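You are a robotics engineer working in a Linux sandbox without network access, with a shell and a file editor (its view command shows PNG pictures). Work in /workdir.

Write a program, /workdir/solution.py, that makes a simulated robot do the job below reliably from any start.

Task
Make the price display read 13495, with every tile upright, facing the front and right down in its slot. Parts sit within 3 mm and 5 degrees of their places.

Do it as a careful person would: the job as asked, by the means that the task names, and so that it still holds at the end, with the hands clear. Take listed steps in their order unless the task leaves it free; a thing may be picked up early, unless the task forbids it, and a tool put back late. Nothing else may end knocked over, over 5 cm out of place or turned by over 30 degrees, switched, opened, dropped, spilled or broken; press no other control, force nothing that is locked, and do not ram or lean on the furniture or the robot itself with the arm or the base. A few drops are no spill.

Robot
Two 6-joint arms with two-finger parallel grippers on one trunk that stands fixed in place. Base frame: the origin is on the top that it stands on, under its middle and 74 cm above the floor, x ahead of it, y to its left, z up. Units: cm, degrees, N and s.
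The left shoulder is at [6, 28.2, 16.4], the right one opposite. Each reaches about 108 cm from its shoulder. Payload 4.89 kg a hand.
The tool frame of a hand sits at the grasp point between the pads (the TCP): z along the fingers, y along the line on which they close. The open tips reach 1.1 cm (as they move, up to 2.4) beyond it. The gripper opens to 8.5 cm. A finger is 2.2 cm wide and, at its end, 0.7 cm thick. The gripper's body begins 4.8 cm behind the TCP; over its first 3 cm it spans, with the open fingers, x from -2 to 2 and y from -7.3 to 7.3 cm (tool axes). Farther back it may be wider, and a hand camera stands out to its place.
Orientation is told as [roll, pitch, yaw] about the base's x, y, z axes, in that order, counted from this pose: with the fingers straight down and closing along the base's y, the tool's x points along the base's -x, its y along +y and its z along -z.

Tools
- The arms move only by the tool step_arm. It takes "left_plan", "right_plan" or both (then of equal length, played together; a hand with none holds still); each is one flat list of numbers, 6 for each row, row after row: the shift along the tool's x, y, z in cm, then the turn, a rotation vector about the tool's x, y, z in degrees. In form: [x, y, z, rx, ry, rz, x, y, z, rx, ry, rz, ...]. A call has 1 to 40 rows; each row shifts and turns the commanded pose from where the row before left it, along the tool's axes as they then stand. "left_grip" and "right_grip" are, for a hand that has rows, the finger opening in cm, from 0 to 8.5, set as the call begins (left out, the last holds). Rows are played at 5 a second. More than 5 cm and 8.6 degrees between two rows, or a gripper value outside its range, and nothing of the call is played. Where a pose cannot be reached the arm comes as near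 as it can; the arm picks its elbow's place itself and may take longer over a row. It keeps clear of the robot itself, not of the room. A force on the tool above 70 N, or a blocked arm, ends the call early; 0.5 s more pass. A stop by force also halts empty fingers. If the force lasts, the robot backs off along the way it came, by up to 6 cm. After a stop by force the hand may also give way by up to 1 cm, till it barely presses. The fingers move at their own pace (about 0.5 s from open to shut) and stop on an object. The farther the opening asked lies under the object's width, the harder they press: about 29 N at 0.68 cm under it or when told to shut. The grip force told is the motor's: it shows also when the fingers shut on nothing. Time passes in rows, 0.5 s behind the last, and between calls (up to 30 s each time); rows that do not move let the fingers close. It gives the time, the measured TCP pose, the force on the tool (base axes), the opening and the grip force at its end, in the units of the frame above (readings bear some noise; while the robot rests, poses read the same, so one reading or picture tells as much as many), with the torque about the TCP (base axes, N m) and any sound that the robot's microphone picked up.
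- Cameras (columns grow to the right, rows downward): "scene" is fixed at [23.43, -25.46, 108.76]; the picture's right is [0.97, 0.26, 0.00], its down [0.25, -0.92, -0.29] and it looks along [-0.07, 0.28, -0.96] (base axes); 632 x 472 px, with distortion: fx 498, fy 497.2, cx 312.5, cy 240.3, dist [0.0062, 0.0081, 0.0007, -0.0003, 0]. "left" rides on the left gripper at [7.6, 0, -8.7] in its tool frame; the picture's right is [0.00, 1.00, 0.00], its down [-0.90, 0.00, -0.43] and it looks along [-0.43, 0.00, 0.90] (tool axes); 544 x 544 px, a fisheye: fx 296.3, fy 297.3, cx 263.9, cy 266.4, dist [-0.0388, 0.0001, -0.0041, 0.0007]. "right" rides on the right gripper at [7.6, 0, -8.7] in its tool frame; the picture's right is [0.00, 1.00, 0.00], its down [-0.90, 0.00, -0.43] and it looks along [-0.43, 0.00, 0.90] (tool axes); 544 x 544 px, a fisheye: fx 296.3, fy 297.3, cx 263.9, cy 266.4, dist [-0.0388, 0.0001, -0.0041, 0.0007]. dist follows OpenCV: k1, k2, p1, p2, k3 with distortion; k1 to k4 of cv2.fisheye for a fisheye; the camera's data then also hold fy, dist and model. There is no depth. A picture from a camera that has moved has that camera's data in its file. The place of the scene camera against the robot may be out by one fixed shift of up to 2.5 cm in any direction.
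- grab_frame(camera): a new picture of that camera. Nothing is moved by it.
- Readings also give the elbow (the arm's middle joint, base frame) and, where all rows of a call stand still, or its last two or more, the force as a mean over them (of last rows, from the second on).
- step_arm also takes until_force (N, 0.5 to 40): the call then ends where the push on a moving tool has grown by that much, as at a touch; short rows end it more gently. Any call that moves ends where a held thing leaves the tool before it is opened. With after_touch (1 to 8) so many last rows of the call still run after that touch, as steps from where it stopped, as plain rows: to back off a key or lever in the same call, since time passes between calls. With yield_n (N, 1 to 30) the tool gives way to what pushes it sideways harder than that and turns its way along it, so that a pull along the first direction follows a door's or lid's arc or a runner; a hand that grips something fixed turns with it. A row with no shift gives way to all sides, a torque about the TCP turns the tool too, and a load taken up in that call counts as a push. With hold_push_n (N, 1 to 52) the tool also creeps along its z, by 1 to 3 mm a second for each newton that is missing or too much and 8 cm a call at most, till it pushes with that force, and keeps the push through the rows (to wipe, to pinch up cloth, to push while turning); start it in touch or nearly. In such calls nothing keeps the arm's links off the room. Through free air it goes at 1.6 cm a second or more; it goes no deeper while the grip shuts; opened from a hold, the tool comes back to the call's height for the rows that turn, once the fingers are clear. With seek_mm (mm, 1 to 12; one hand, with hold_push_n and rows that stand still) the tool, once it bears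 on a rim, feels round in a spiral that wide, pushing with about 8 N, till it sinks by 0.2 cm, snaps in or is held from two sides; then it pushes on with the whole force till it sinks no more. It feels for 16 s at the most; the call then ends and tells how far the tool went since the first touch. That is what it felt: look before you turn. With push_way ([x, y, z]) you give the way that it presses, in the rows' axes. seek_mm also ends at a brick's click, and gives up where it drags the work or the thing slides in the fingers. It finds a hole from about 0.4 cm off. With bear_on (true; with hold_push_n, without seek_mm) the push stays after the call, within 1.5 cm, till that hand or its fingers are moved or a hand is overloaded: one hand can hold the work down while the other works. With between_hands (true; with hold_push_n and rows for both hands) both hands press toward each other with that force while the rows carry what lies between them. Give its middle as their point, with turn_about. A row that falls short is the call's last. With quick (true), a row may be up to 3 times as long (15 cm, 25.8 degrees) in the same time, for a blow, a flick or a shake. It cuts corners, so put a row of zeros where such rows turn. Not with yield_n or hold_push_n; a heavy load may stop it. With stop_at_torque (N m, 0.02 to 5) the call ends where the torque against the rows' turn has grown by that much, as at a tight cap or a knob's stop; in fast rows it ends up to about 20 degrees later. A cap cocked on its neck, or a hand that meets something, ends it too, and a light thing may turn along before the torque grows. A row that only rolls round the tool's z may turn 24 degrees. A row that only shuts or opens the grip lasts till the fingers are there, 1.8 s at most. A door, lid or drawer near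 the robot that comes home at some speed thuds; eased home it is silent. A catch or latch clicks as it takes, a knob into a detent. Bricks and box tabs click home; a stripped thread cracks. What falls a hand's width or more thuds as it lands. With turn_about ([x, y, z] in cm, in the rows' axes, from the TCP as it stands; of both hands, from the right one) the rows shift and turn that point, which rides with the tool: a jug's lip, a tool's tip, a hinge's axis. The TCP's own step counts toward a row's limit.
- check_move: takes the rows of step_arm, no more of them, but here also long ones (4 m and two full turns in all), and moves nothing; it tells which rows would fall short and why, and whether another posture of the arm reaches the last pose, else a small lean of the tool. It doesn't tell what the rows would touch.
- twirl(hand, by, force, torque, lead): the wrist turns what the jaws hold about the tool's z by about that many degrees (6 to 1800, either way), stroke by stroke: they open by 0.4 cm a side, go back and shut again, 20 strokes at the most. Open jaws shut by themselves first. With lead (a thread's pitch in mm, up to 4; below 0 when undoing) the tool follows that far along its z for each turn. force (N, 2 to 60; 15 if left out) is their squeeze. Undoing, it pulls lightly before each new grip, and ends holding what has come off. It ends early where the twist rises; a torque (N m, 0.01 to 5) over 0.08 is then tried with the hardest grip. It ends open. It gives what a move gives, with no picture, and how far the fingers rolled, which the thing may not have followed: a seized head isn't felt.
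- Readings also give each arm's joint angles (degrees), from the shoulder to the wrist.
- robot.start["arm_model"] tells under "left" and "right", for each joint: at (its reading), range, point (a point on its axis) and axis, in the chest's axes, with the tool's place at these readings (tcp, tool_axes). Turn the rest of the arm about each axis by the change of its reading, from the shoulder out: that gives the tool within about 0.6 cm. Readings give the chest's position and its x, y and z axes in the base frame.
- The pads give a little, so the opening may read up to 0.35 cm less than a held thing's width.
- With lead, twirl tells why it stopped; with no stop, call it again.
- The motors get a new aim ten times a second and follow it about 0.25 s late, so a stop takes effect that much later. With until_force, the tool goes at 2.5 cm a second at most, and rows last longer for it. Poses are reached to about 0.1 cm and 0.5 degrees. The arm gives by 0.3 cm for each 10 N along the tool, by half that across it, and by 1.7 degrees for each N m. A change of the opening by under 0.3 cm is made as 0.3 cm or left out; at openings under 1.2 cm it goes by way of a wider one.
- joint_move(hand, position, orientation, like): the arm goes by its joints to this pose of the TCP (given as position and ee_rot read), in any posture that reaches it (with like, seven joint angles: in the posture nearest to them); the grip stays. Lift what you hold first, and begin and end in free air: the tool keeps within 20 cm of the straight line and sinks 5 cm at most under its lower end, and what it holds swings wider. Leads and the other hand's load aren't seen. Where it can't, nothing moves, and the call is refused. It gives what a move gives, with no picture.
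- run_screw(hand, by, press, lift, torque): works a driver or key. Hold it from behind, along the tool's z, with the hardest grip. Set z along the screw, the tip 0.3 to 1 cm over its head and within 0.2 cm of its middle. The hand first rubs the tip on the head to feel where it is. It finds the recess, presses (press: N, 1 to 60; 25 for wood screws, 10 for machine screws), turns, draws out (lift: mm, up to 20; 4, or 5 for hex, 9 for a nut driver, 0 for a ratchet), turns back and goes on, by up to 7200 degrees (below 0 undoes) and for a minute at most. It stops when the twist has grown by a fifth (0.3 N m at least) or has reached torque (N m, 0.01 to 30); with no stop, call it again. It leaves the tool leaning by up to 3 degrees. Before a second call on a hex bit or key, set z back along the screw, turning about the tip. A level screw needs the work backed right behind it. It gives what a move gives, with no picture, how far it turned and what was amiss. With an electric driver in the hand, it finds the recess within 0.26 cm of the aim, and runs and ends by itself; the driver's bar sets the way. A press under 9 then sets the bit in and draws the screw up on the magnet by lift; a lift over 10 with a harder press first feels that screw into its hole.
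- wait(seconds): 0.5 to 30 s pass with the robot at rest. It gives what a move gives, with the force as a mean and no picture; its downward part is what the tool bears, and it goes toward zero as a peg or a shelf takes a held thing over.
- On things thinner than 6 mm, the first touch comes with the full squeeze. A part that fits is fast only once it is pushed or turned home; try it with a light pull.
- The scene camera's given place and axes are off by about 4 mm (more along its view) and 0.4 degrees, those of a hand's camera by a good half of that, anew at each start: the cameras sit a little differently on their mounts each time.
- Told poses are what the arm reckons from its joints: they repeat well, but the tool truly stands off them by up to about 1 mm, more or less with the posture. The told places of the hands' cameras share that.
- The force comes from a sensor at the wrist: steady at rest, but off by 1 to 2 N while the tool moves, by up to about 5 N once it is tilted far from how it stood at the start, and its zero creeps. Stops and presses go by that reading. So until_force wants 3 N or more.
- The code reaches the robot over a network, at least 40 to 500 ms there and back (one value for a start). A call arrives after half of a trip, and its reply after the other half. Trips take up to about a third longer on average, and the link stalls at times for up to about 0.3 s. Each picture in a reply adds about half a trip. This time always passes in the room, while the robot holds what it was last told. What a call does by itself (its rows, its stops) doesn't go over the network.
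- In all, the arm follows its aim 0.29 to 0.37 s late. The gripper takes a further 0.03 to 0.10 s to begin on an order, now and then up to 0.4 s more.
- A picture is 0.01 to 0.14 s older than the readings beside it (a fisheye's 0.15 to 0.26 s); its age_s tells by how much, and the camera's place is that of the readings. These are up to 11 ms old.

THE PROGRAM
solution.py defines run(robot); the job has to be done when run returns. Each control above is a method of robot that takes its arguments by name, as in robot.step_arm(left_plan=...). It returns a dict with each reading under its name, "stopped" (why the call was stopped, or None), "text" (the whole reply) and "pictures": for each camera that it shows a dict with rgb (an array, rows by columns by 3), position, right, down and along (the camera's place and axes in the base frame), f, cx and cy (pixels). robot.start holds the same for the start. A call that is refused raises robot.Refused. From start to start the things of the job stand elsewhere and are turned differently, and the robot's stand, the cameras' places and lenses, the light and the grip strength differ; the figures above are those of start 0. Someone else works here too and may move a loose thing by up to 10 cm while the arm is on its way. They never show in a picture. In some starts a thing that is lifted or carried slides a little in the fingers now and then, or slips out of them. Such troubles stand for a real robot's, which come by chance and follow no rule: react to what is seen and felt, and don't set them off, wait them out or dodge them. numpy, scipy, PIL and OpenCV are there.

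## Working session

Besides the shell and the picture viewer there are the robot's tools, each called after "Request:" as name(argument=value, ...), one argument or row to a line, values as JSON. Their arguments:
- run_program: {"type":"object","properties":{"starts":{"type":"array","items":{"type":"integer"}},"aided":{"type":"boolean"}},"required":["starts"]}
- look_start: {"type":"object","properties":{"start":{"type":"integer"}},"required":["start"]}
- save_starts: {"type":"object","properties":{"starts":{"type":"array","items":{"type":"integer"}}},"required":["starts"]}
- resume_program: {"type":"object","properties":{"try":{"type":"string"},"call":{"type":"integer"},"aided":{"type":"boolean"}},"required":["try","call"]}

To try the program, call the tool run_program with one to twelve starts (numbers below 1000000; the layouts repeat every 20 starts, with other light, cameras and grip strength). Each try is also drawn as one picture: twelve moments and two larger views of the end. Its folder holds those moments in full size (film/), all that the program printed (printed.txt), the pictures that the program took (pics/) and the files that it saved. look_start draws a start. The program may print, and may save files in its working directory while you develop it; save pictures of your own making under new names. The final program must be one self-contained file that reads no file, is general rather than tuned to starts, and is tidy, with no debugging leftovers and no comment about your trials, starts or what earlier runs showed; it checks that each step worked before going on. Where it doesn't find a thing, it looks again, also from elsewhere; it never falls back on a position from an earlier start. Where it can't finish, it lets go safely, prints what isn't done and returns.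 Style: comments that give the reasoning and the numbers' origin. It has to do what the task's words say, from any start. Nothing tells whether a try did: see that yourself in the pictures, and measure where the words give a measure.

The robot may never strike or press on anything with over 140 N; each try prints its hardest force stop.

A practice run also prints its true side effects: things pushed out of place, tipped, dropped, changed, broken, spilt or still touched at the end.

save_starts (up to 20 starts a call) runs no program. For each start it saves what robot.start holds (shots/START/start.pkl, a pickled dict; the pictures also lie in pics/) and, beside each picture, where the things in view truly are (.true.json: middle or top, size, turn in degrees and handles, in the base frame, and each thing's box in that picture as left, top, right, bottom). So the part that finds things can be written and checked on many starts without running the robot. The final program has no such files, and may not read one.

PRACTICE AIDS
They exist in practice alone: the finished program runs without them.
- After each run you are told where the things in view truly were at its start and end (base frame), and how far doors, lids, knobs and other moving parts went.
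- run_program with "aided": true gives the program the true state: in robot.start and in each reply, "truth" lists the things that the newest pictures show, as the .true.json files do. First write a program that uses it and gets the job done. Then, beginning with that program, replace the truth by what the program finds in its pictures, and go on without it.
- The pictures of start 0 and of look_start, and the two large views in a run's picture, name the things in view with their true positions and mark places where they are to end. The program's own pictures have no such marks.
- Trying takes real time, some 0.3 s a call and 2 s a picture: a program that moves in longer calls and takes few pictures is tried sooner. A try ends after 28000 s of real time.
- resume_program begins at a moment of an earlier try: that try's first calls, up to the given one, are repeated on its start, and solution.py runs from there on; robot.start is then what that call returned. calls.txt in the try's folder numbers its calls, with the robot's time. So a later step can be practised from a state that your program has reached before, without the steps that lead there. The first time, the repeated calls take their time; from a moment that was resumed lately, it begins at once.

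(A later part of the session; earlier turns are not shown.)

```bash
cd /workdir && cat dev/p_vision.py
```

```text
BENCH, BLACK, BLUE, WHITE, WOOD, HAND = range(6)
COLOUR = np.array([[150, 155, 155], [40, 40, 42], [20, 45, 115], [235, 235, 230], [185, 135, 75], [0, 0, 0]], float)
LENS_AT = np.array([7.6, 0, -8.75])
LENS_AXES = np.array([[0, 1, 0], [-0.9027, 0, -0.4303], [-0.4303, 0, 0.9027]]).T


class Shape:
    """Boxes of some stuff, each given by its corners in a frame (origin, axes)."""

    def __init__(self, boxes):
        self.stuff, self.origin, self.axes, self.low, self.high = (np.array(column) for column in zip(*boxes))

    def hit(self, eye, points):
        """For the rays from eye through points: the stuff met first, and where (1 = at the point)."""
        start = np.einsum('mba,mb->ma', self.axes, eye - self.origin)
        ray = ((points - eye) @ self.axes.transpose(1, 0, 2).reshape(3, -1)).reshape(len(points), -1, 3) + 1e-12
        a, b = (self.low - start) / ray, (self.high - start) / ray
        enter, leave = np.minimum(a, b).max(2), np.maximum(a, b).min(2)
        enter[(enter > leave) | (enter < 0)] = np.inf
        first = enter.min(1)
        return np.where(np.isfinite(first), self.stuff[enter.argmin(1)], BENCH), first

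    def outline(self, spacing):
        """Samples along all edges: the box, the place in it (0 to 1 along its axes), the axis that the edge follows."""
        samples = []
        for box, size in enumerate(self.high - self.low):
            for axis in range(3):
                count = int(size[axis] / spacing + 0.5)
                for corner in ((0, 0), (0, 1), (1, 0), (1, 1)):
                    samples += [(box, *np.insert(np.array(corner, float), axis, (k + 0.5) / count), axis) for k in range(count)]
        samples = np.array(samples)
        return samples[:, 0].astype(int), samples[:, 1:4], samples[:, 4].astype(int)

    def points(self, box, place):
        return self.origin[box] + np.einsum('nab,nb->na', self.axes[box], self.low[box] + place * (self.high - self.low)[box])


class View:
    def __init__(self, side, picture, point, axes, opening):
        self.side, self.point, self.axes, self.lens = side, point, axes, picture
        self.image = picture['rgb'].astype(np.float32)
        self.hand = [(HAND, point, axes, (-2.5, -9, -8), (2.5, 9, -2))]
        self.hand += [(HAND, point, axes, (-1.3, y, -5), (1.3, y + 2.4, 2.7)) for y in (opening / 2 - 0.2, -opening / 2 - 2.2)]
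        if 0.2 < opening < 0.7:
            self.hand.append((HAND, point, axes, (-8, -0.45, 0), (7, 0.45, 14)))

    def eye(self, mount):
        return self.point + self.axes @ (LENS_AT + mount[:3])

    def facing(self, mount):
        return self.axes @ Rotation.from_rotvec(mount[3:], degrees=True).as_matrix() @ LENS_AXES

    def pixels(self, points, mount):
        q = (points - self.eye(mount)) @ self.facing(mount)
        off = np.hypot(q[..., 0], q[..., 1]) + 1e-9
        angle, lens = np.arctan2(off, q[..., 2]), self.lens
        bent = np.minimum(angle, 1.2)
        scale = angle * np.polyval([*lens['dist'][::-1], 1], bent * bent) / off
        return q[..., :2] * scale[..., None] * [lens['f'], lens['fy']] + [lens['cx'], lens['cy']]

    def rays(self, pixels, mount):
        flat = (pixels - [self.lens['cx'], self.lens['cy']]) / [self.lens['f'], self.lens['fy']]
        bent, angles = np.linalg.norm(flat, axis=-1, keepdims=True) + 1e-9, np.linspace(0, 1.4, 100)
        angle = np.interp(bent, angles * np.polyval([*self.lens['dist'][::-1], 1], angles ** 2), angles)
        return np.c_[flat / bent * np.sin(angle), np.cos(angle)] @ self.facing(mount).T

    def inside(self, pixels):
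        return np.linalg.norm(pixels - [self.lens['cx'], self.lens['cy']], axis=-1) < 255

    def colours(self, pixels):
        flat = pixels.reshape(-1, pixels.shape[-2], 2).astype(np.float32)
        return cv2.remap(self.image, flat, None, cv2.INTER_CUBIC).reshape(*pixels.shape[:-1], 3)

    def edges(self, mount, shape, others, samples, reach):
        box, place, axis = samples
        eye, points, along = self.eye(mount), shape.points(box, place), shape.axes[box, :, axis]
        pixels = self.pixels(points, mount)
        seen = np.flatnonzero(self.inside(pixels))
        seen = seen[others.hit(eye, points[seen])[1] > 0.998] if len(seen) else seen
        if not len(seen):
            return box[seen], place[seen], pixels[seen], pixels[seen], 0
        points, pixels, along = points[seen], pixels[seen], along[seen]
        across = np.cross(points - eye, along)
        across *= (np.linalg.norm(points - eye, axis=1) / np.linalg.norm(across, axis=1) / self.lens['f'])[:, None]
        far_a, a, b, far_b = (others.hit(eye, points + k * across)[0] for k in (-2, -0.1, 0.1, 2))
        clean = (a != b) & (a == far_a) & (b == far_b) & (a != HAND) & (b != HAND)
        seen, points, pixels, along, across, a, b = (v[clean] for v in (seen, points, pixels, along, across, a, b))
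        if not len(seen):
            return box[seen], place[seen], pixels, pixels, 0
        tangent = self.pixels(points + 0.01 * along, mount) - pixels
        tangent /= np.linalg.norm(tangent, axis=1)[:, None]
        normal = tangent[:, ::-1] * [1, -1]
        normal *= np.sign(np.sum(normal * (self.pixels(points + across, mount) - pixels), 1))[:, None]
        offsets = np.arange(-reach - 2, reach + 2.1, 0.5)
        line = pixels[:, None] + offsets[:, None] * normal[:, None]
        profile = np.mean([self.colours(line + k * tangent[:, None]) for k in (-1, 0, 1)], 0)
        contrast = COLOUR[b] - COLOUR[a]
        tint = ((a == BLUE) & (b == BLACK)) | ((a == BLACK) & (b == BLUE))
        way = contrast - tint[:, None] * contrast.mean(1, keepdims=True)
        level = np.einsum('nkc,nc->nk', profile, way) / np.sum(way * contrast, 1)[:, None]
        slope = gaussian_filter1d(level, 1.2, axis=1, order=1, mode='nearest') * 2
        tile = (a == WHITE) | (b == WHITE)
        slope[tile] = np.linalg.norm(gaussian_filter1d(profile[tile], 1.2, axis=1, order=1, mode='nearest'), axis=2) / 50
        peak = 4 + np.argmax((slope * (1 - 0.5 * (offsets / (reach + 2)) ** 2))[:, 4:-4], axis=1)
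        before, top, after = (slope[np.arange(len(peak)), peak + k] for k in (-1, 0, 1))
        found = offsets[peak] + 0.25 * np.clip((after - before) / np.maximum(2 * top - before - after, 1e-6), -2, 2)
        found -= 0.4 * (np.isin(b, (BLACK, BLUE)) * 1 - np.isin(a, (BLACK, BLUE)))
        sharp = (top > 0.05) & (top >= np.maximum(before, after))
        return box[seen][sharp], place[seen][sharp], (pixels + found[:, None] * normal)[sharp], normal[sharp], len(seen)

    def ink(self, mount, centre, right, up, half_width, half_height):
        across, down = (np.arange(-round(h / GRAIN), round(h / GRAIN) + 1) * GRAIN for h in (half_width, half_height))
        pixels = self.pixels(centre + across[None, :, None] * right - down[:, None, None] * up, mount)
        face = self.colours(pixels)[..., 0] * self.inside(pixels)
        paper = cv2.morphologyEx(face, cv2.MORPH_CLOSE, np.ones((13, 13)))
        return (paper - face) / (paper + 20)


def fit(views, model, guess, spread, others=(), reaches=(4, 2, 2), spacing=0.7):
    guess = np.array(guess, float)
    x, samples = guess.copy(), Shape(model(guess)[0]).outline(spacing)
    for reach in reaches:
        boxes, mounts = model(x)
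        found = [v.edges(mounts[v.side], Shape(boxes), Shape([*boxes, *v.hand, *others]), samples, reach) for v in views]

        def misses(y):
            boxes, mounts = model(y)
            shape = Shape(boxes)
            return np.concatenate([np.sum((v.pixels(shape.points(box, place), mounts[v.side]) - pixels) * normal, 1)
                                   for v, (box, place, pixels, normal, _) in zip(views, found)])

        slopes = np.array([(misses(x + 1e-3 * e) - misses(x)) / 1e-3 for e in np.eye(len(x))])
        for scale in (1, 0.5, 0.25, 0.25):
            miss = misses(x)
            weighted = slopes / (1 + (miss / (scale * reach)) ** 2)
            x -= np.linalg.solve(weighted @ slopes.T + np.diag(np.power(spread, -2.0)), weighted @ miss + (x - guess) / np.square(spread))
    return x, np.sum(np.abs(misses(x)) < 1) / (sum(f[4] for f in found) + 20)


def display_boxes(place):
    origin, axes = np.array([place[0], place[1], 0]), turn(UP, place[2] - 90)
    parts = [(BLACK, (-5.25, -19.15, 0.4), (5.25, 19.15, 1.4)), (BLUE, (-0.6, -19.2, 1.4), (-0.2, 19.2, 12.4)),
             (BLUE, (-0.2, -19.2, 1.4), (0.8, 19.2, 5.4)), (BLUE, (-0.2, -19.2, 5.4), (0.8, -12.4, 12.4))]
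    parts += [(BLUE, (-0.2, u - 0.7, 5.4), (0.8, u + 0.7, 12.4)) for u in -6.8 + 6.3 * np.arange(5)]
    return [(stuff, origin, axes, low, high) for stuff, low, high in parts]


def blueness(rgb):
    return np.clip(4 * (rgb[..., 2] - np.maximum(rgb[..., 0], rgb[..., 1])) / (rgb[..., 2] + 20) - 0.8, 0, 1)


def seek_display(views, mounts):
    grid = np.stack(np.meshgrid(np.arange(-10, 70, 0.5), np.arange(-60, 70, 0.5), 0, indexing='ij'), -1)[:, :, 0]
    column = 0
    for view in views:
        for z, weight in [(z, 0.1) for z in np.linspace(2, 12, 10)] + [(0, -0.3), (13.5, -0.3)]:
            pixels = view.pixels(grid + z * UP, mounts[view.side])
            column += weight * blueness(view.colours(pixels)) * view.inside(pixels) / len(views)
    best = (-1, None)
    for yaw in range(44, 137, 2):
        along = np.arange(-23, 23.1, 0.25)
        kernel = np.zeros((97, 97))
        cells = np.round(48 + 2 * along[:, None] * turn(UP, yaw)[:2, 0]).astype(int)
        np.add.at(kernel, tuple(cells.T), np.where(np.abs(along) < 19.2, 1, -1) / 153)
        score = cv2.filter2D(column, -1, kernel, borderType=cv2.BORDER_CONSTANT)
        at = np.unravel_index(score.argmax(), score.shape)
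        best = max(best, (score[at], (*grid[at][:2], yaw)), key=lambda b: b[0])
    return best


GRAIN = 0.15
STROKES = {
    0: [[0, 20, 8, 16, 12, 5, 12, -8, 8, -20, 0, -23, -8, -20, -12, -8, -12, 5, -8, 16, 0, 20]],
    1: [[-11, 13, 2, 20, 2, -22], [-11, -22, 14, -23]],
    2: [[-13, 12, -6, 19, 0, 19, 8, 18, 12, 9, 8, 1, -7, -12, -14, -23, 13, -24]],
    3: [[-13, 13, -7, 19, 1, 20, 9, 17, 11, 9, 5, -1, -2, -1, 8, -4, 13, -13, 9, -21, -1, -24, -10, -21, -13, -16]],
    4: [[8, -24, 8, 19, 4, 20, -16, -13, 15, -14]],
    5: [[11, 20, -11, 19, -11, -1, -3, 2, 6, 2, 12, -3, 13, -14, 8, -21, -1, -24, -9, -21, -12, -17]],
    6: [[-10, -10, -10, -1, 3, 2, 11, -1, 14, -12, 10, -21, 1, -24, -8, -21, -12, -10, -12, 5, -8, 16, -1, 20, 8, 19, 12, 15]],
    7: [[-13, 19, 13, 18, 4, 2, -3, -13, -5, -24]],
    8: [[-4, -1, -8, 1, -12, 11, -9, 18, 0, 20, 9, 18, 12, 11, 8, 1, -3, -1, -8, -2, -14, -12, -10, -21, 0, -24, 10, -21, 13, -12, 9, -3, 4, 0]],
    9: [[10, 6, 10, -3, -3, -6, -11, -3, -14, 8, -10, 17, -1, 20, 8, 17, 12, 6, 12, -9, 8, -20, 1, -24, -8, -23, -12, -19]]}


def draw_digit(strokes):
    sheet = np.zeros((41 * 15, 33 * 15), np.float32)
    cv2.polylines(sheet, [(np.reshape(s, (-1, 2)) * [10, -10] + [247, 307]).astype(np.int32) for s in strokes], False, 0.75, 82)
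    return cv2.GaussianBlur(cv2.resize(sheet, (33, 41), interpolation=cv2.INTER_AREA), (0, 0), 0.7)


DIGITS = [draw_digit(STROKES[digit]) for digit in range(10)]


def match_digits(view, mount, centre, right, up, slack_across, slack_up):
    ink = view.ink(mount, centre, right, up, 16 * GRAIN + slack_across, 20 * GRAIN + slack_up)
    return np.array([cv2.matchTemplate(ink + 1, digit, cv2.TM_CCOEFF_NORMED) for digit in DIGITS])


def seek_tiles(view, mount):
    eye, sights = view.eye(mount), []
    for x in np.arange(10, eye[0] - 8, 1.0):
        centre = np.array([x, eye[1], 5.8])
        scores = match_digits(view, mount, centre, np.array([0, 1, 0]), UP, 45, 0.6)
        best = scores.max((0, 1))
        for column in np.flatnonzero((best > 0.8) & (best == maximum_filter1d(best, 31))):
            digit, row = np.unravel_index(scores[:, :, column].argmax(), scores.shape[:2])
            ray = centre + GRAIN * np.array([0, column - len(best) // 2, scores.shape[1] // 2 - row]) - eye
            sights.append((best[column], digit, eye + ray * (5.8 - eye[2]) / ray[2]))
    return sights


def align_digit(view, mount, digit, centre, axes, spread):
    def moved(x):
        return centre + axes @ x[:3], axes @ Rotation.from_rotvec(x[3:], degrees=True).as_matrix()

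    def misses(x):
        middle, (front, right, up) = moved(x)[0], moved(x)[1].T
        face = view.ink(mount, middle + 0.2 * front, right, up, 16 * GRAIN, 20 * GRAIN)
        return np.r_[(standard(face) - standard(DIGITS[digit])).ravel(), x / spread]

    x = np.zeros(6)
    for _ in range(8):
        slopes = np.array([(misses(x + e) - misses(x - e)) / (2 * e.sum()) for e in np.diag([0.03] * 3 + [0.5] * 3)])
        x -= np.linalg.solve(slopes @ slopes.T, slopes @ misses(x))
    return *moved(x), 1 - np.mean(misses(x)[:-6] ** 2) / 2


def standard(image):
    return (image - image.mean()) / (image.std() + 1e-3)


def find_corner(view, mount, corner):
    drops, sideways = np.arange(-3, 5, 0.025), np.arange(-0.7, 0.71, 0.025)
    colours = view.colours(view.pixels(corner - drops[:, None, None] * UP + sideways[:, None] * view.axes[:, 1], mount))
    level = gaussian_filter(colours @ [1.0, 0.5, -0.5], (8, 1.5), mode='nearest')
    strip = level[:, np.abs(sideways) < 0.13].mean(1) - level[:, np.abs(sideways) > 0.45].mean(1)
    fall = strip[:-24] - strip[24:]
    end = 12 + fall.argmax()
    return drops[end] if fall.max() > 18 else None


HALF_TILE = np.array([0.2, 2.85, 5.0])


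def tile_shaped(view, mount):
    eye, poses = view.eye(mount), []
    steep = np.sqrt(sum(gaussian_filter(view.image, (1, 1, 0), order) ** 2 for order in ((1, 0, 0), (0, 1, 0))).sum(2))
    for limit in (2, 4, 8, 16):
        even = cv2.morphologyEx((steep < limit).astype(np.uint8), cv2.MORPH_OPEN, np.ones((3, 3)))
        count, labels, stats, _ = cv2.connectedComponentsWithStats(even, connectivity=4)
        for label in np.flatnonzero((stats[:, 4] > 300) & (stats[:, 4] < 15000)):
            patch = cv2.dilate((labels == label).astype(np.uint8), np.ones((5, 5)))
            rim = cv2.findContours(patch, cv2.RETR_EXTERNAL, cv2.CHAIN_APPROX_NONE)[0][0][:, 0]
            if view.image[patch > 0].mean() < 80 or not view.inside(rim).all():
                continue
            rays = view.rays(rim, mount)
            facing = Rotation.align_vectors(rays.mean(0), UP)[0].as_matrix()
            flat = rays @ facing
            hull = cv2.convexHull((flat[:, :2] / flat[:, 2:]).astype(np.float32))
            corners = cv2.approxPolyN(hull, 4)[0]
            if len(corners) != 4 or cv2.contourArea(hull) < 0.85 * cv2.contourArea(corners):
                continue
            for first in (0, 1):
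                rectangle = np.roll([[1, 1, 0], [-1, 1, 0], [-1, -1, 0], [1, -1, 0]], first, 0) * HALF_TILE[[1, 2, 0]]
                _, turns, shifts, errors = cv2.solvePnPGeneric(rectangle, corners.astype(float), np.eye(3), None, flags=cv2.SOLVEPNP_IPPE)
                for rotation, shift, error in zip(turns, shifts, errors):
                    centre, axes = eye + facing @ shift[:, 0], (facing @ cv2.Rodrigues(rotation)[0])[:, [2, 0, 1]]
                    if error[0] * view.lens['f'] < 3 and -3 < centre[2] - np.abs(axes[2]) @ HALF_TILE < 5:
                        poses.append((centre, axes))
    return poses


def fit_tile(views, mounts, centre, axes, others):
    def model(x):
        half = HALF_TILE * [0.02, 1, 1]
        return [(WHITE, centre + x[:3], Rotation.from_rotvec(x[3:], degrees=True).as_matrix() @ axes, -half, half)], mounts

    x, share = fit(views, model, np.zeros(6), [1.5] * 3 + [10] * 3, others, (10, 6, 3, 2))
    _, centre, axes, *_ = model(x)[0][0]
    seen_side = np.mean([np.sign((view.eye(mounts[view.side]) - centre) @ axes[:, 0]) for view in views])
    return share, centre - 0.2 * seen_side * axes[:, 0], axes


ALIKE = [frame([0, 0, 0], np.diag(signs)) for signs in ([1, 1, 1], [1, -1, -1], [-1, 1, -1], [-1, -1, 1])]


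def read_tile(views, mounts, tile):
    best = (0, None, tile)
    for view in views:
        for turned in tile @ ALIKE:
            front, right, up, centre = turned[:3].T
            if unit(view.eye(mounts[view.side]) - centre) @ front > 0.3:
                scores = match_digits(view, mounts[view.side], centre + 0.2 * front, right, up, 0.9, 0.9).max((1, 2))
                best = max(best, (scores.max(), scores.argmax(), turned), key=lambda sight: sight[0])
    log('read tile', round(best[0], 2), best[1])
    return best[1:] if best[0] > 0.7 else (None, tile)


def same_place(a, b, reach):
    return np.linalg.norm(a[0] - b[0]) < reach and np.abs(np.sum(a[1] * b[1], 0)).min() > 0.96
```

```bash
cd /workdir && sed -n 1,330p dev/p_job.py
```

```text
PRICE = (1, 3, 4, 9, 5)
RACKED_Z, FLOOR_Z, MOUTH_Z, CARRY_Z = 5.8, 5.0, 12.4, 18.0
TIPS, BITE = 2.4, 3.3
SURVEYS = [((34, 8, 42, -90, 0), (52, 14, 32, -168, -25)), ((38, 14, 48, -70, 0), (58, 6, 40, -172, -20)),
           ((30, 4, 44, -110, 0), (48, 10, 34, -168, -20))]
SEARCH = [(0, 0), (0, 0), (0, -0.2), (0, 0.2), (0.2, 0), (-0.2, 0), (0, -0.4), (0, 0.4), (0.2, -0.25), (-0.2, 0.25), (0.2, 0.25), (-0.2, -0.25)]
HOLDS = [(flip, lean) for lean in (0, -15, -30) for flip in (0, -180)]


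class Setback(Exception):
    pass


def box_gap(points, origin, axes, low, high):
    local = (points - origin) @ axes
    return np.linalg.norm(np.maximum(np.maximum(low - local, local - high), 0), axis=-1)


def tips_height(lean):
    return TIPS * np.cos(np.radians(lean)) + 1.1 * abs(np.sin(np.radians(lean)))


def top_grasp(centre, axes, flip, lean):
    yaw = np.degrees(np.arctan2(axes[1, 1], axes[0, 1])) + flip
    toward_camera = -turn(UP, yaw)[:, 0]
    lean += np.degrees(np.arcsin(axes[:, 2] @ toward_camera))
    pads = centre + (5 - BITE) * (axes[:, 2] @ toward_camera * toward_camera + UP)
    return pose(pads + tips_height(lean) * UP - 2.0 * np.sin(np.radians(lean)) * toward_camera, yaw, lean)


def top_frame(flip, lean):
    grasp = top_grasp(np.zeros(3), np.eye(3), flip, lean)
    return frame(grasp[:3], axes_of(grasp))


def foot_of(held):
    return (held @ [0, 0, -5, 1])[:3] * [1, 0, 1]


def tip_reach(opening):
    return TIPS - 1.3 * (opening / 8.5) ** 2.7


def hand_balls(opening):
    balls = [(0, y, -6.3, 2.0) for y in (-2, 0, 2)] + [(0, 0, z, 4.2) for z in range(-11, -30, -3)]
    balls += [(7.6, 0, -9.7, 2.8), (5, 0, -11.5, 2.8)]
    for back in (0.35, 0.9, 1.6, 2.4, 3.3, 4.3, 5.4, 6.6):
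        radius = 0.3 + 0.19 * back
        balls += [(x * max(1.1 - radius, 0.4), y * (opening / 2 + radius), tip_reach(opening) - back, radius)
                  for x in (-1, 0, 1) for y in (-1, 1)]
    return np.array(balls)


def loose_grasps():
    """(merit, tool in the tile's frame, width between the pads)"""
    grasps = [(1 + 0.005 * lean, top_frame(flip, lean), 0.4) for flip, lean in HOLDS]
    grasps.append((0.3, frame([0, 0.85 + TIPS, 0], np.array([[0, 0, 1], [-1, 0, 0], [0, -1, 0]]).T), 0.4))
    for slant in range(-60, 61, 15):
        axes = turn([0, 1, 0], slant) @ np.array([[0, 0, 1], [0, 1, 0], [-1, 0, 0]]).T
        for along in (-3, -1.5, 0, 1.5, 3):
            for depth in (0.1, 0.7):
                tips = np.array([1.1 * abs(np.sin(np.radians(slant))) - depth, 0, along])
                grasps.append((0.3 * depth - 0.006 * abs(slant) - 0.04 * abs(along), frame(tips - tip_reach(5.7) * axes[:, 2], axes), 5.7))
    return [(merit, turned @ tool, width) for merit, tool, width in grasps for turned in ALIKE]


class Job:
    def __init__(self, robot):
        self.robot = robot
        self.arms = [Arm(robot, side) for side in HANDS]
        self.mounts = {side: np.zeros(6) for side in HANDS}
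        self.display = None
        self.homes = {}
        self.racked = {}
        self.lost_at = {}
        self.heights = {}

    def other(self, arm):
        return self.arms[arm is self.arms[0]]

    def display_axes(self):
        return turn(UP, self.display[2] - 90)

    def on_display(self, front, along, up):
        return np.array([*self.display[:2], 0]) + self.display_axes() @ [front, along, up]

    def in_slot(self, slot, z, front=0.0, along=0.0):
        return self.on_display(0.2 + front, -9.95 + 6.3 * slot + along, z)

    def racks(self):
        homes = np.array(list(self.homes.values()))
        return homes[:, 0].mean(), (homes[:, 1].min() + homes[:, 1].max()) / 2

    def standing(self):
        return [*self.racked.values(), *((self.in_slot(slot, FLOOR_Z + 5), self.display_axes()) for slot in self.heights)]

    def scenery(self, margin=0.0):
        boxes = [(WOOD, np.array([self.racks()[0], home[1], 0]), np.eye(3), np.array([-2.25, -5.3, 0]) - margin, np.array([2.25, 5.3, 2.65]) + margin)
                 for home in self.homes.values()]
        return boxes + [(WHITE, centre, axes, -HALF_TILE - margin, HALF_TILE + margin) for centre, axes in self.standing()]

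    def clutter(self):
        return [(HAND, *box[1:]) for box in self.scenery(0.5)]

    # ---- moving about

    def ready(self, arm):
        return pose([54, 22 * arm.sign, 48], 0, 0)

    def parked(self, arm):
        return pose([56, 24.5 * arm.sign, 70], 0, -70)

    def parked_joints(self, arm):
        return arm.linkage.solve(self.parked(arm), arm.linkage.solve(self.ready(arm), arm.linkage.at))

    def clearance(self, arm, way, idle_joints=None):
        body, idle = arm.linkage, self.other(arm).linkage
        idle_balls = idle.balls(self.parked_joints(self.other(arm)) if idle_joints is None else idle_joints)
        hand, shoulder = body.link >= 4, body.link <= 1
        joints, last, least = arm.joints, arm.pose, np.inf
        for goal in way:
            for p in between(last, goal, 8, 30):
                joints = body.solve(p, joints)
                if joints is None:
                    return -np.inf, None
                balls = body.balls(joints)
                gaps = [cdist(balls[hand], balls[shoulder]) - body.radius[hand, None] - body.radius[shoulder] - 4.0,
                        cdist(balls, idle_balls) - body.radius[:, None] - idle.radius - 4.5,
                        np.linalg.norm(balls[:, :2] - [-3, 0], axis=1) - body.radius - 5.0]
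                if self.display is not None:
                    gap = box_gap(balls, self.on_display(0, 0, 0), self.display_axes(), [-0.8, -19.2, 0], [0.8, 19.2, 15])
                    gaps.append((gap - body.radius - 1.0)[body.link < 5])
                if len(self.homes) > 4:
                    x, y = self.racks()
                    gaps += [balls[:, 0] - body.radius - (x - 63.5), (y + 70 - balls[:, 1] - body.radius)[body.link > 1]]
                least = min(least, *(gap.min() for gap in gaps))
            last = goal
        return least, joints

    def routes(self, arm, goal):
        start = [self.ready(arm)] if arm.pose[2] > 55 else []
        here, hub = (start or [arm.pose])[0], [54, 14 * arm.sign, 36]
        return [start + way for way in ([goal], [raised(here, max(here[2], 32)), raised(goal, max(goal[2], 32)), goal],
                                        [pose(hub, here[3], 0), pose(hub, goal[3], 0), goal])]

    def route(self, arm, goal, *onward, idle_joints=None):
        best = (-np.inf, None, [goal])
        for way in self.routes(arm, goal):
            best = max(best, (*self.clearance(arm, [*way, *onward], idle_joints), way), key=lambda rated: rated[0])
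            if best[0] > 1.5:
                break
        return best

    def park(self, arm):
        if arm.pose[2] < 55:
            arm.move(*self.route(arm, self.ready(arm), idle_joints=self.other(arm).joints)[2], self.parked(arm))

    def travel(self, arm, goal, least=-1, **options):
        room, _, way = self.route(arm, goal)
        log('travel', arm.side, goal.round(1), 'room', round(room, 1), len(way))
        if room < least:
            return False
        self.park(self.other(arm))
        self.arm = arm
        return arm.move(*way, rest=2, **options)

    # ---- seeing

    def look(self, arm, tag):
        reply = self.robot.grab_frame(camera=arm.side)
        keep(tag, arm, reply)
        return View(arm.side, reply['pictures'][arm.side], arm.point, arm.axes, arm.opening)

    def views_from(self, arms, *places):
        return [self.look(arm, 'survey') for arm in arms for x, y, z, yaw, lean in places
                if self.travel(arm, pose([x, y * arm.sign, z], yaw * arm.sign, lean))]

    def refit_display(self, views, spread=0.5, reaches=(5, 2, 2), least=0.45):
        place, share = fit(views, lambda x: (display_boxes(x), self.mounts), self.display, [spread, spread, 2 * spread],
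                           self.clutter(), reaches)
        log('refit', (place - self.display).round(2), place.round(2), 'share', round(share, 2))
        if share > least:
            self.display = place
        return share > least

    def note_tiles(self, views):
        sights = [sight for view in views if view.point[0] > 45 for sight in seek_tiles(view, self.mounts[view.side])]
        found = {}
        for _, digit, centre in sorted(sights, key=lambda sight: -sight[0]):
            if digit not in found and all(np.linalg.norm(centre - known) > 4 for known in found.values()):
                found[int(digit)] = centre
        log('tiles', {d: c.round(1).tolist() for d, c in found.items()})
        self.homes.update(found)
        self.racked.update({digit: (centre, np.eye(3)) for digit, centre in found.items()})

    def find_display(self, arms):
        views = []
        for overhead, front in SURVEYS:
            views += self.views_from(arms, overhead, front)
            if not self.homes:
                self.note_tiles(views)
            score, place = seek_display(views, self.mounts) if len(views) > 1 else (0, None)
            log('seek', score, place)
            if score > 0.25:
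                self.display = np.array(place, float)
                if self.refit_display(views, 3, (8, 4, 4), 0.25):
                    return views
        raise Setback('the display is not to be seen')

    def view_display(self, arm, front, along, up, yaw, lean, tag):
        for further in (0, 4, 8, 14):
            goal = pose(self.on_display(front + further, along, up + further / 2), np.clip(self.display[2] - 90 + yaw, -172, 172), lean)
            if self.travel(arm, goal, least=0.5):
                return [self.look(arm, tag)]
        return []

    def calibrate(self):
        survey, close = self.find_display(self.arms), []
        for arm in self.arms[::-1]:
            for front, along, up, yaw, lean in ((8, 0, 21, -170, -10), (6, -4, 21, -90, 0), (8, 0, 23, 0, 0), (6, 4, 21, 90, 0)):
                close += self.view_display(arm, front, along * arm.sign, up, yaw * arm.sign, lean, 'cal')
        x, share = fit(survey + close, lambda x: (display_boxes(x), dict(left=x[3:9], right=x[9:])), np.r_[self.display, np.zeros(12)],
                       [1, 1, 2] + [0.25] * 12, self.clutter(), (8, 4, 2, 2))
        log('calibrated', x.round(2), share, len(survey + close))
        if share < 0.65:
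            raise Setback('the pictures of the display do not agree')
        self.display, self.mounts = x[:3], dict(left=x[3:9], right=x[9:])
        self.note_tiles(survey)

    def read_display(self):
        arm = self.arm
        for _ in range(3):
            views = self.view_display(arm, 20, 0, 24, -170 * arm.sign, -40, 'read')
            if views and self.refit_display(views, 1, (8, 4, 2, 2)):
                break
            arm = self.other(arm)
            self.find_display([arm])
        else:
            raise Setback('the display cannot be read')
        view, mount, axes, heights = views[0], self.mounts[arm.side], self.display_axes(), {}
        for slot, digit in enumerate(PRICE):
            middle = self.in_slot(slot, FLOOR_Z + 5 + 3.3)
            scores = match_digits(view, mount, middle + 0.2 * axes[:, 0], axes[:, 1], UP, 0.45, 4.2)
            best, row, _ = np.unravel_index(scores.argmax(), scores.shape)
            if best == digit and scores.max() > 0.65:
                middle += GRAIN * (scores.shape[1] // 2 - row) * UP
                centre, _, score = align_digit(view, mount, digit, middle, axes, np.array([0.02, 0.3, 0.5, 1, 1, 0.5]))
                heights[slot] = centre[2] - 5 - FLOOR_Z
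                log('   slot', slot, digit, round(scores.max(), 2), round(score, 2), 'height', round(heights[slot], 2))
        self.heights = heights

    # ---- from the rack to the slot

    def holding_pose(self, foot, place, flip, lean):
        p = pose(place, self.display[2] + flip, lean)
        return pose(place - axes_of(p) @ foot, *p[3:])

    def showing_pose(self, foot, slot, flip, lean):
        p = self.holding_pose(foot, self.in_slot(slot, CARRY_Z, 2.8), flip, lean)
        along = self.display_axes()[:, 1]
        eye, corner = p[:3] + axes_of(p) @ LENS_AT, self.lower_corner(foot, p[:3], axes_of(p))
        behind = (eye + (corner - eye) * (eye[2] - 1.4) / (eye[2] - corner[2]) - self.on_display(0, 0, 0)) @ along
        return pose(p[:3] + (np.clip(behind, -13, 13) - behind) * along, *p[3:])

    def lower_corner(self, foot, point, tool):
        return point + tool @ foot + 2.85 * unit(tool[:, 0] * [1, 1, 0])

    def delivery(self, slot, flip, lean):
        foot = foot_of(np.linalg.inv(top_frame(flip, lean)))
        over = self.holding_pose(foot, self.in_slot(slot, CARRY_Z), flip, lean)
        return [self.showing_pose(foot, slot, flip, lean), over, raised(over, MOUTH_Z + 2.5)]

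    def plan(self, slot, centre, axes):
        options = []
        for arm in self.arms:
            for flip, lean in HOLDS:
                grasp, delivery = top_grasp(centre, axes, flip, lean), self.delivery(slot, flip, lean)
                inspect = pose((centre + 9 * axes[:, 0]) * [1, 1, 0] + 20 * UP, grasp[3], lean)
                core = [raised(grasp, 16), grasp, raised(grasp, delivery[0][2]), *delivery]
                room = self.clearance(arm, self.routes(arm, inspect)[-1] + core)[0]
                merit = min(room, 2) + 0.02 * lean + 0.001 * room - 0.002 * np.linalg.norm(centre - arm.linkage.point[0])
                options.append((merit, room, arm, flip, lean, inspect, core))
        for _, room, arm, flip, lean, inspect, core in sorted(options, key=lambda option: -option[0]):
            if room > -1:
                self.park(self.other(arm))
                if arm.can_follow(self.route(arm, inspect)[2] + core):
                    log('=== plan', slot, arm.side, flip, lean, 'room', round(room, 1))
                    return arm, flip, lean, inspect
        raise Setback('no arm has room to bring the tile to its slot')

    def inspect(self, arm, digit, centre, axes):
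        view, mount = self.look(arm, 'inspect'), self.mounts[arm.side]
        front, right = unit(axes[:, 0] * [1, 1, 0]), unit(axes[:, 1] * [1, 1, 0])
        scores = match_digits(view, mount, centre, right, UP, 1.8, 3.6)
        best, row, column = np.unravel_index(scores.argmax(), scores.shape)
        eye = view.eye(mount)
        ray = centre + GRAIN * ((column - scores.shape[2] // 2) * right + (scores.shape[1] // 2 - row) * UP) - eye
        centre = eye + ray * (RACKED_Z - eye[2]) / ray[2] - 0.2 * front
        centre, axes, score = align_digit(view, mount, digit, centre, np.c_[front, right, UP], np.array([1, 1, 0.02, 2, 1.5, 1]))
        log('inspect', digit, best, round(scores.max(), 2), round(score, 2), centre.round(2), Rotation.from_matrix(axes).as_rotvec(degrees=True).round(1))
        if best != digit or score < 0.85:
            del self.racked[digit]
            self.lost_at.setdefault(digit, self.homes[digit])
            raise Setback(f'tile {digit} does not stand in its rack')
        return centre, axes

    def close_on(self, arm, width, retreat):
        arm.move(arm.pose, grip=max(width - 1, 0.0), rest=2)
        if abs(arm.opening - width) > 0.2 + 0.03 * width:
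            arm.move(arm.pose, arm.pose, retreat, step=1.0, grip=width + 1.6)
            raise Setback('the fingers did not close on the tile')

    def carry(self, arm, *way, **options):
        arrived = arm.move(*way, **options)
        if arm.opening < self.width - 0.2 - 0.05 * self.width:
            self.lost_at[self.digit] = arm.point
            arm.move(raised(arm.pose, max(arm.pose[2], 22)), grip=3.0)
            raise Setback('the tile slipped out of the fingers')
        return arrived

    def take_from_rack(self, slot):
        digit = PRICE[slot]
        arm, flip, lean, inspect = self.plan(slot, *self.racked[digit])
        if not self.travel(arm, inspect, grip=3.0):
            raise Setback('the arm did not get to the rack')
        centre, axes = self.inspect(arm, digit, *self.racked[digit])
        self.homes[digit] = centre - 4.1 * axes[0, 2] * np.array([1, 0, 0])
        if abs(axes[1, 2]) < np.radians(1.5):
            axes = turn(UP, np.degrees(np.arctan2(-axes[0, 1], axes[1, 1])))
```

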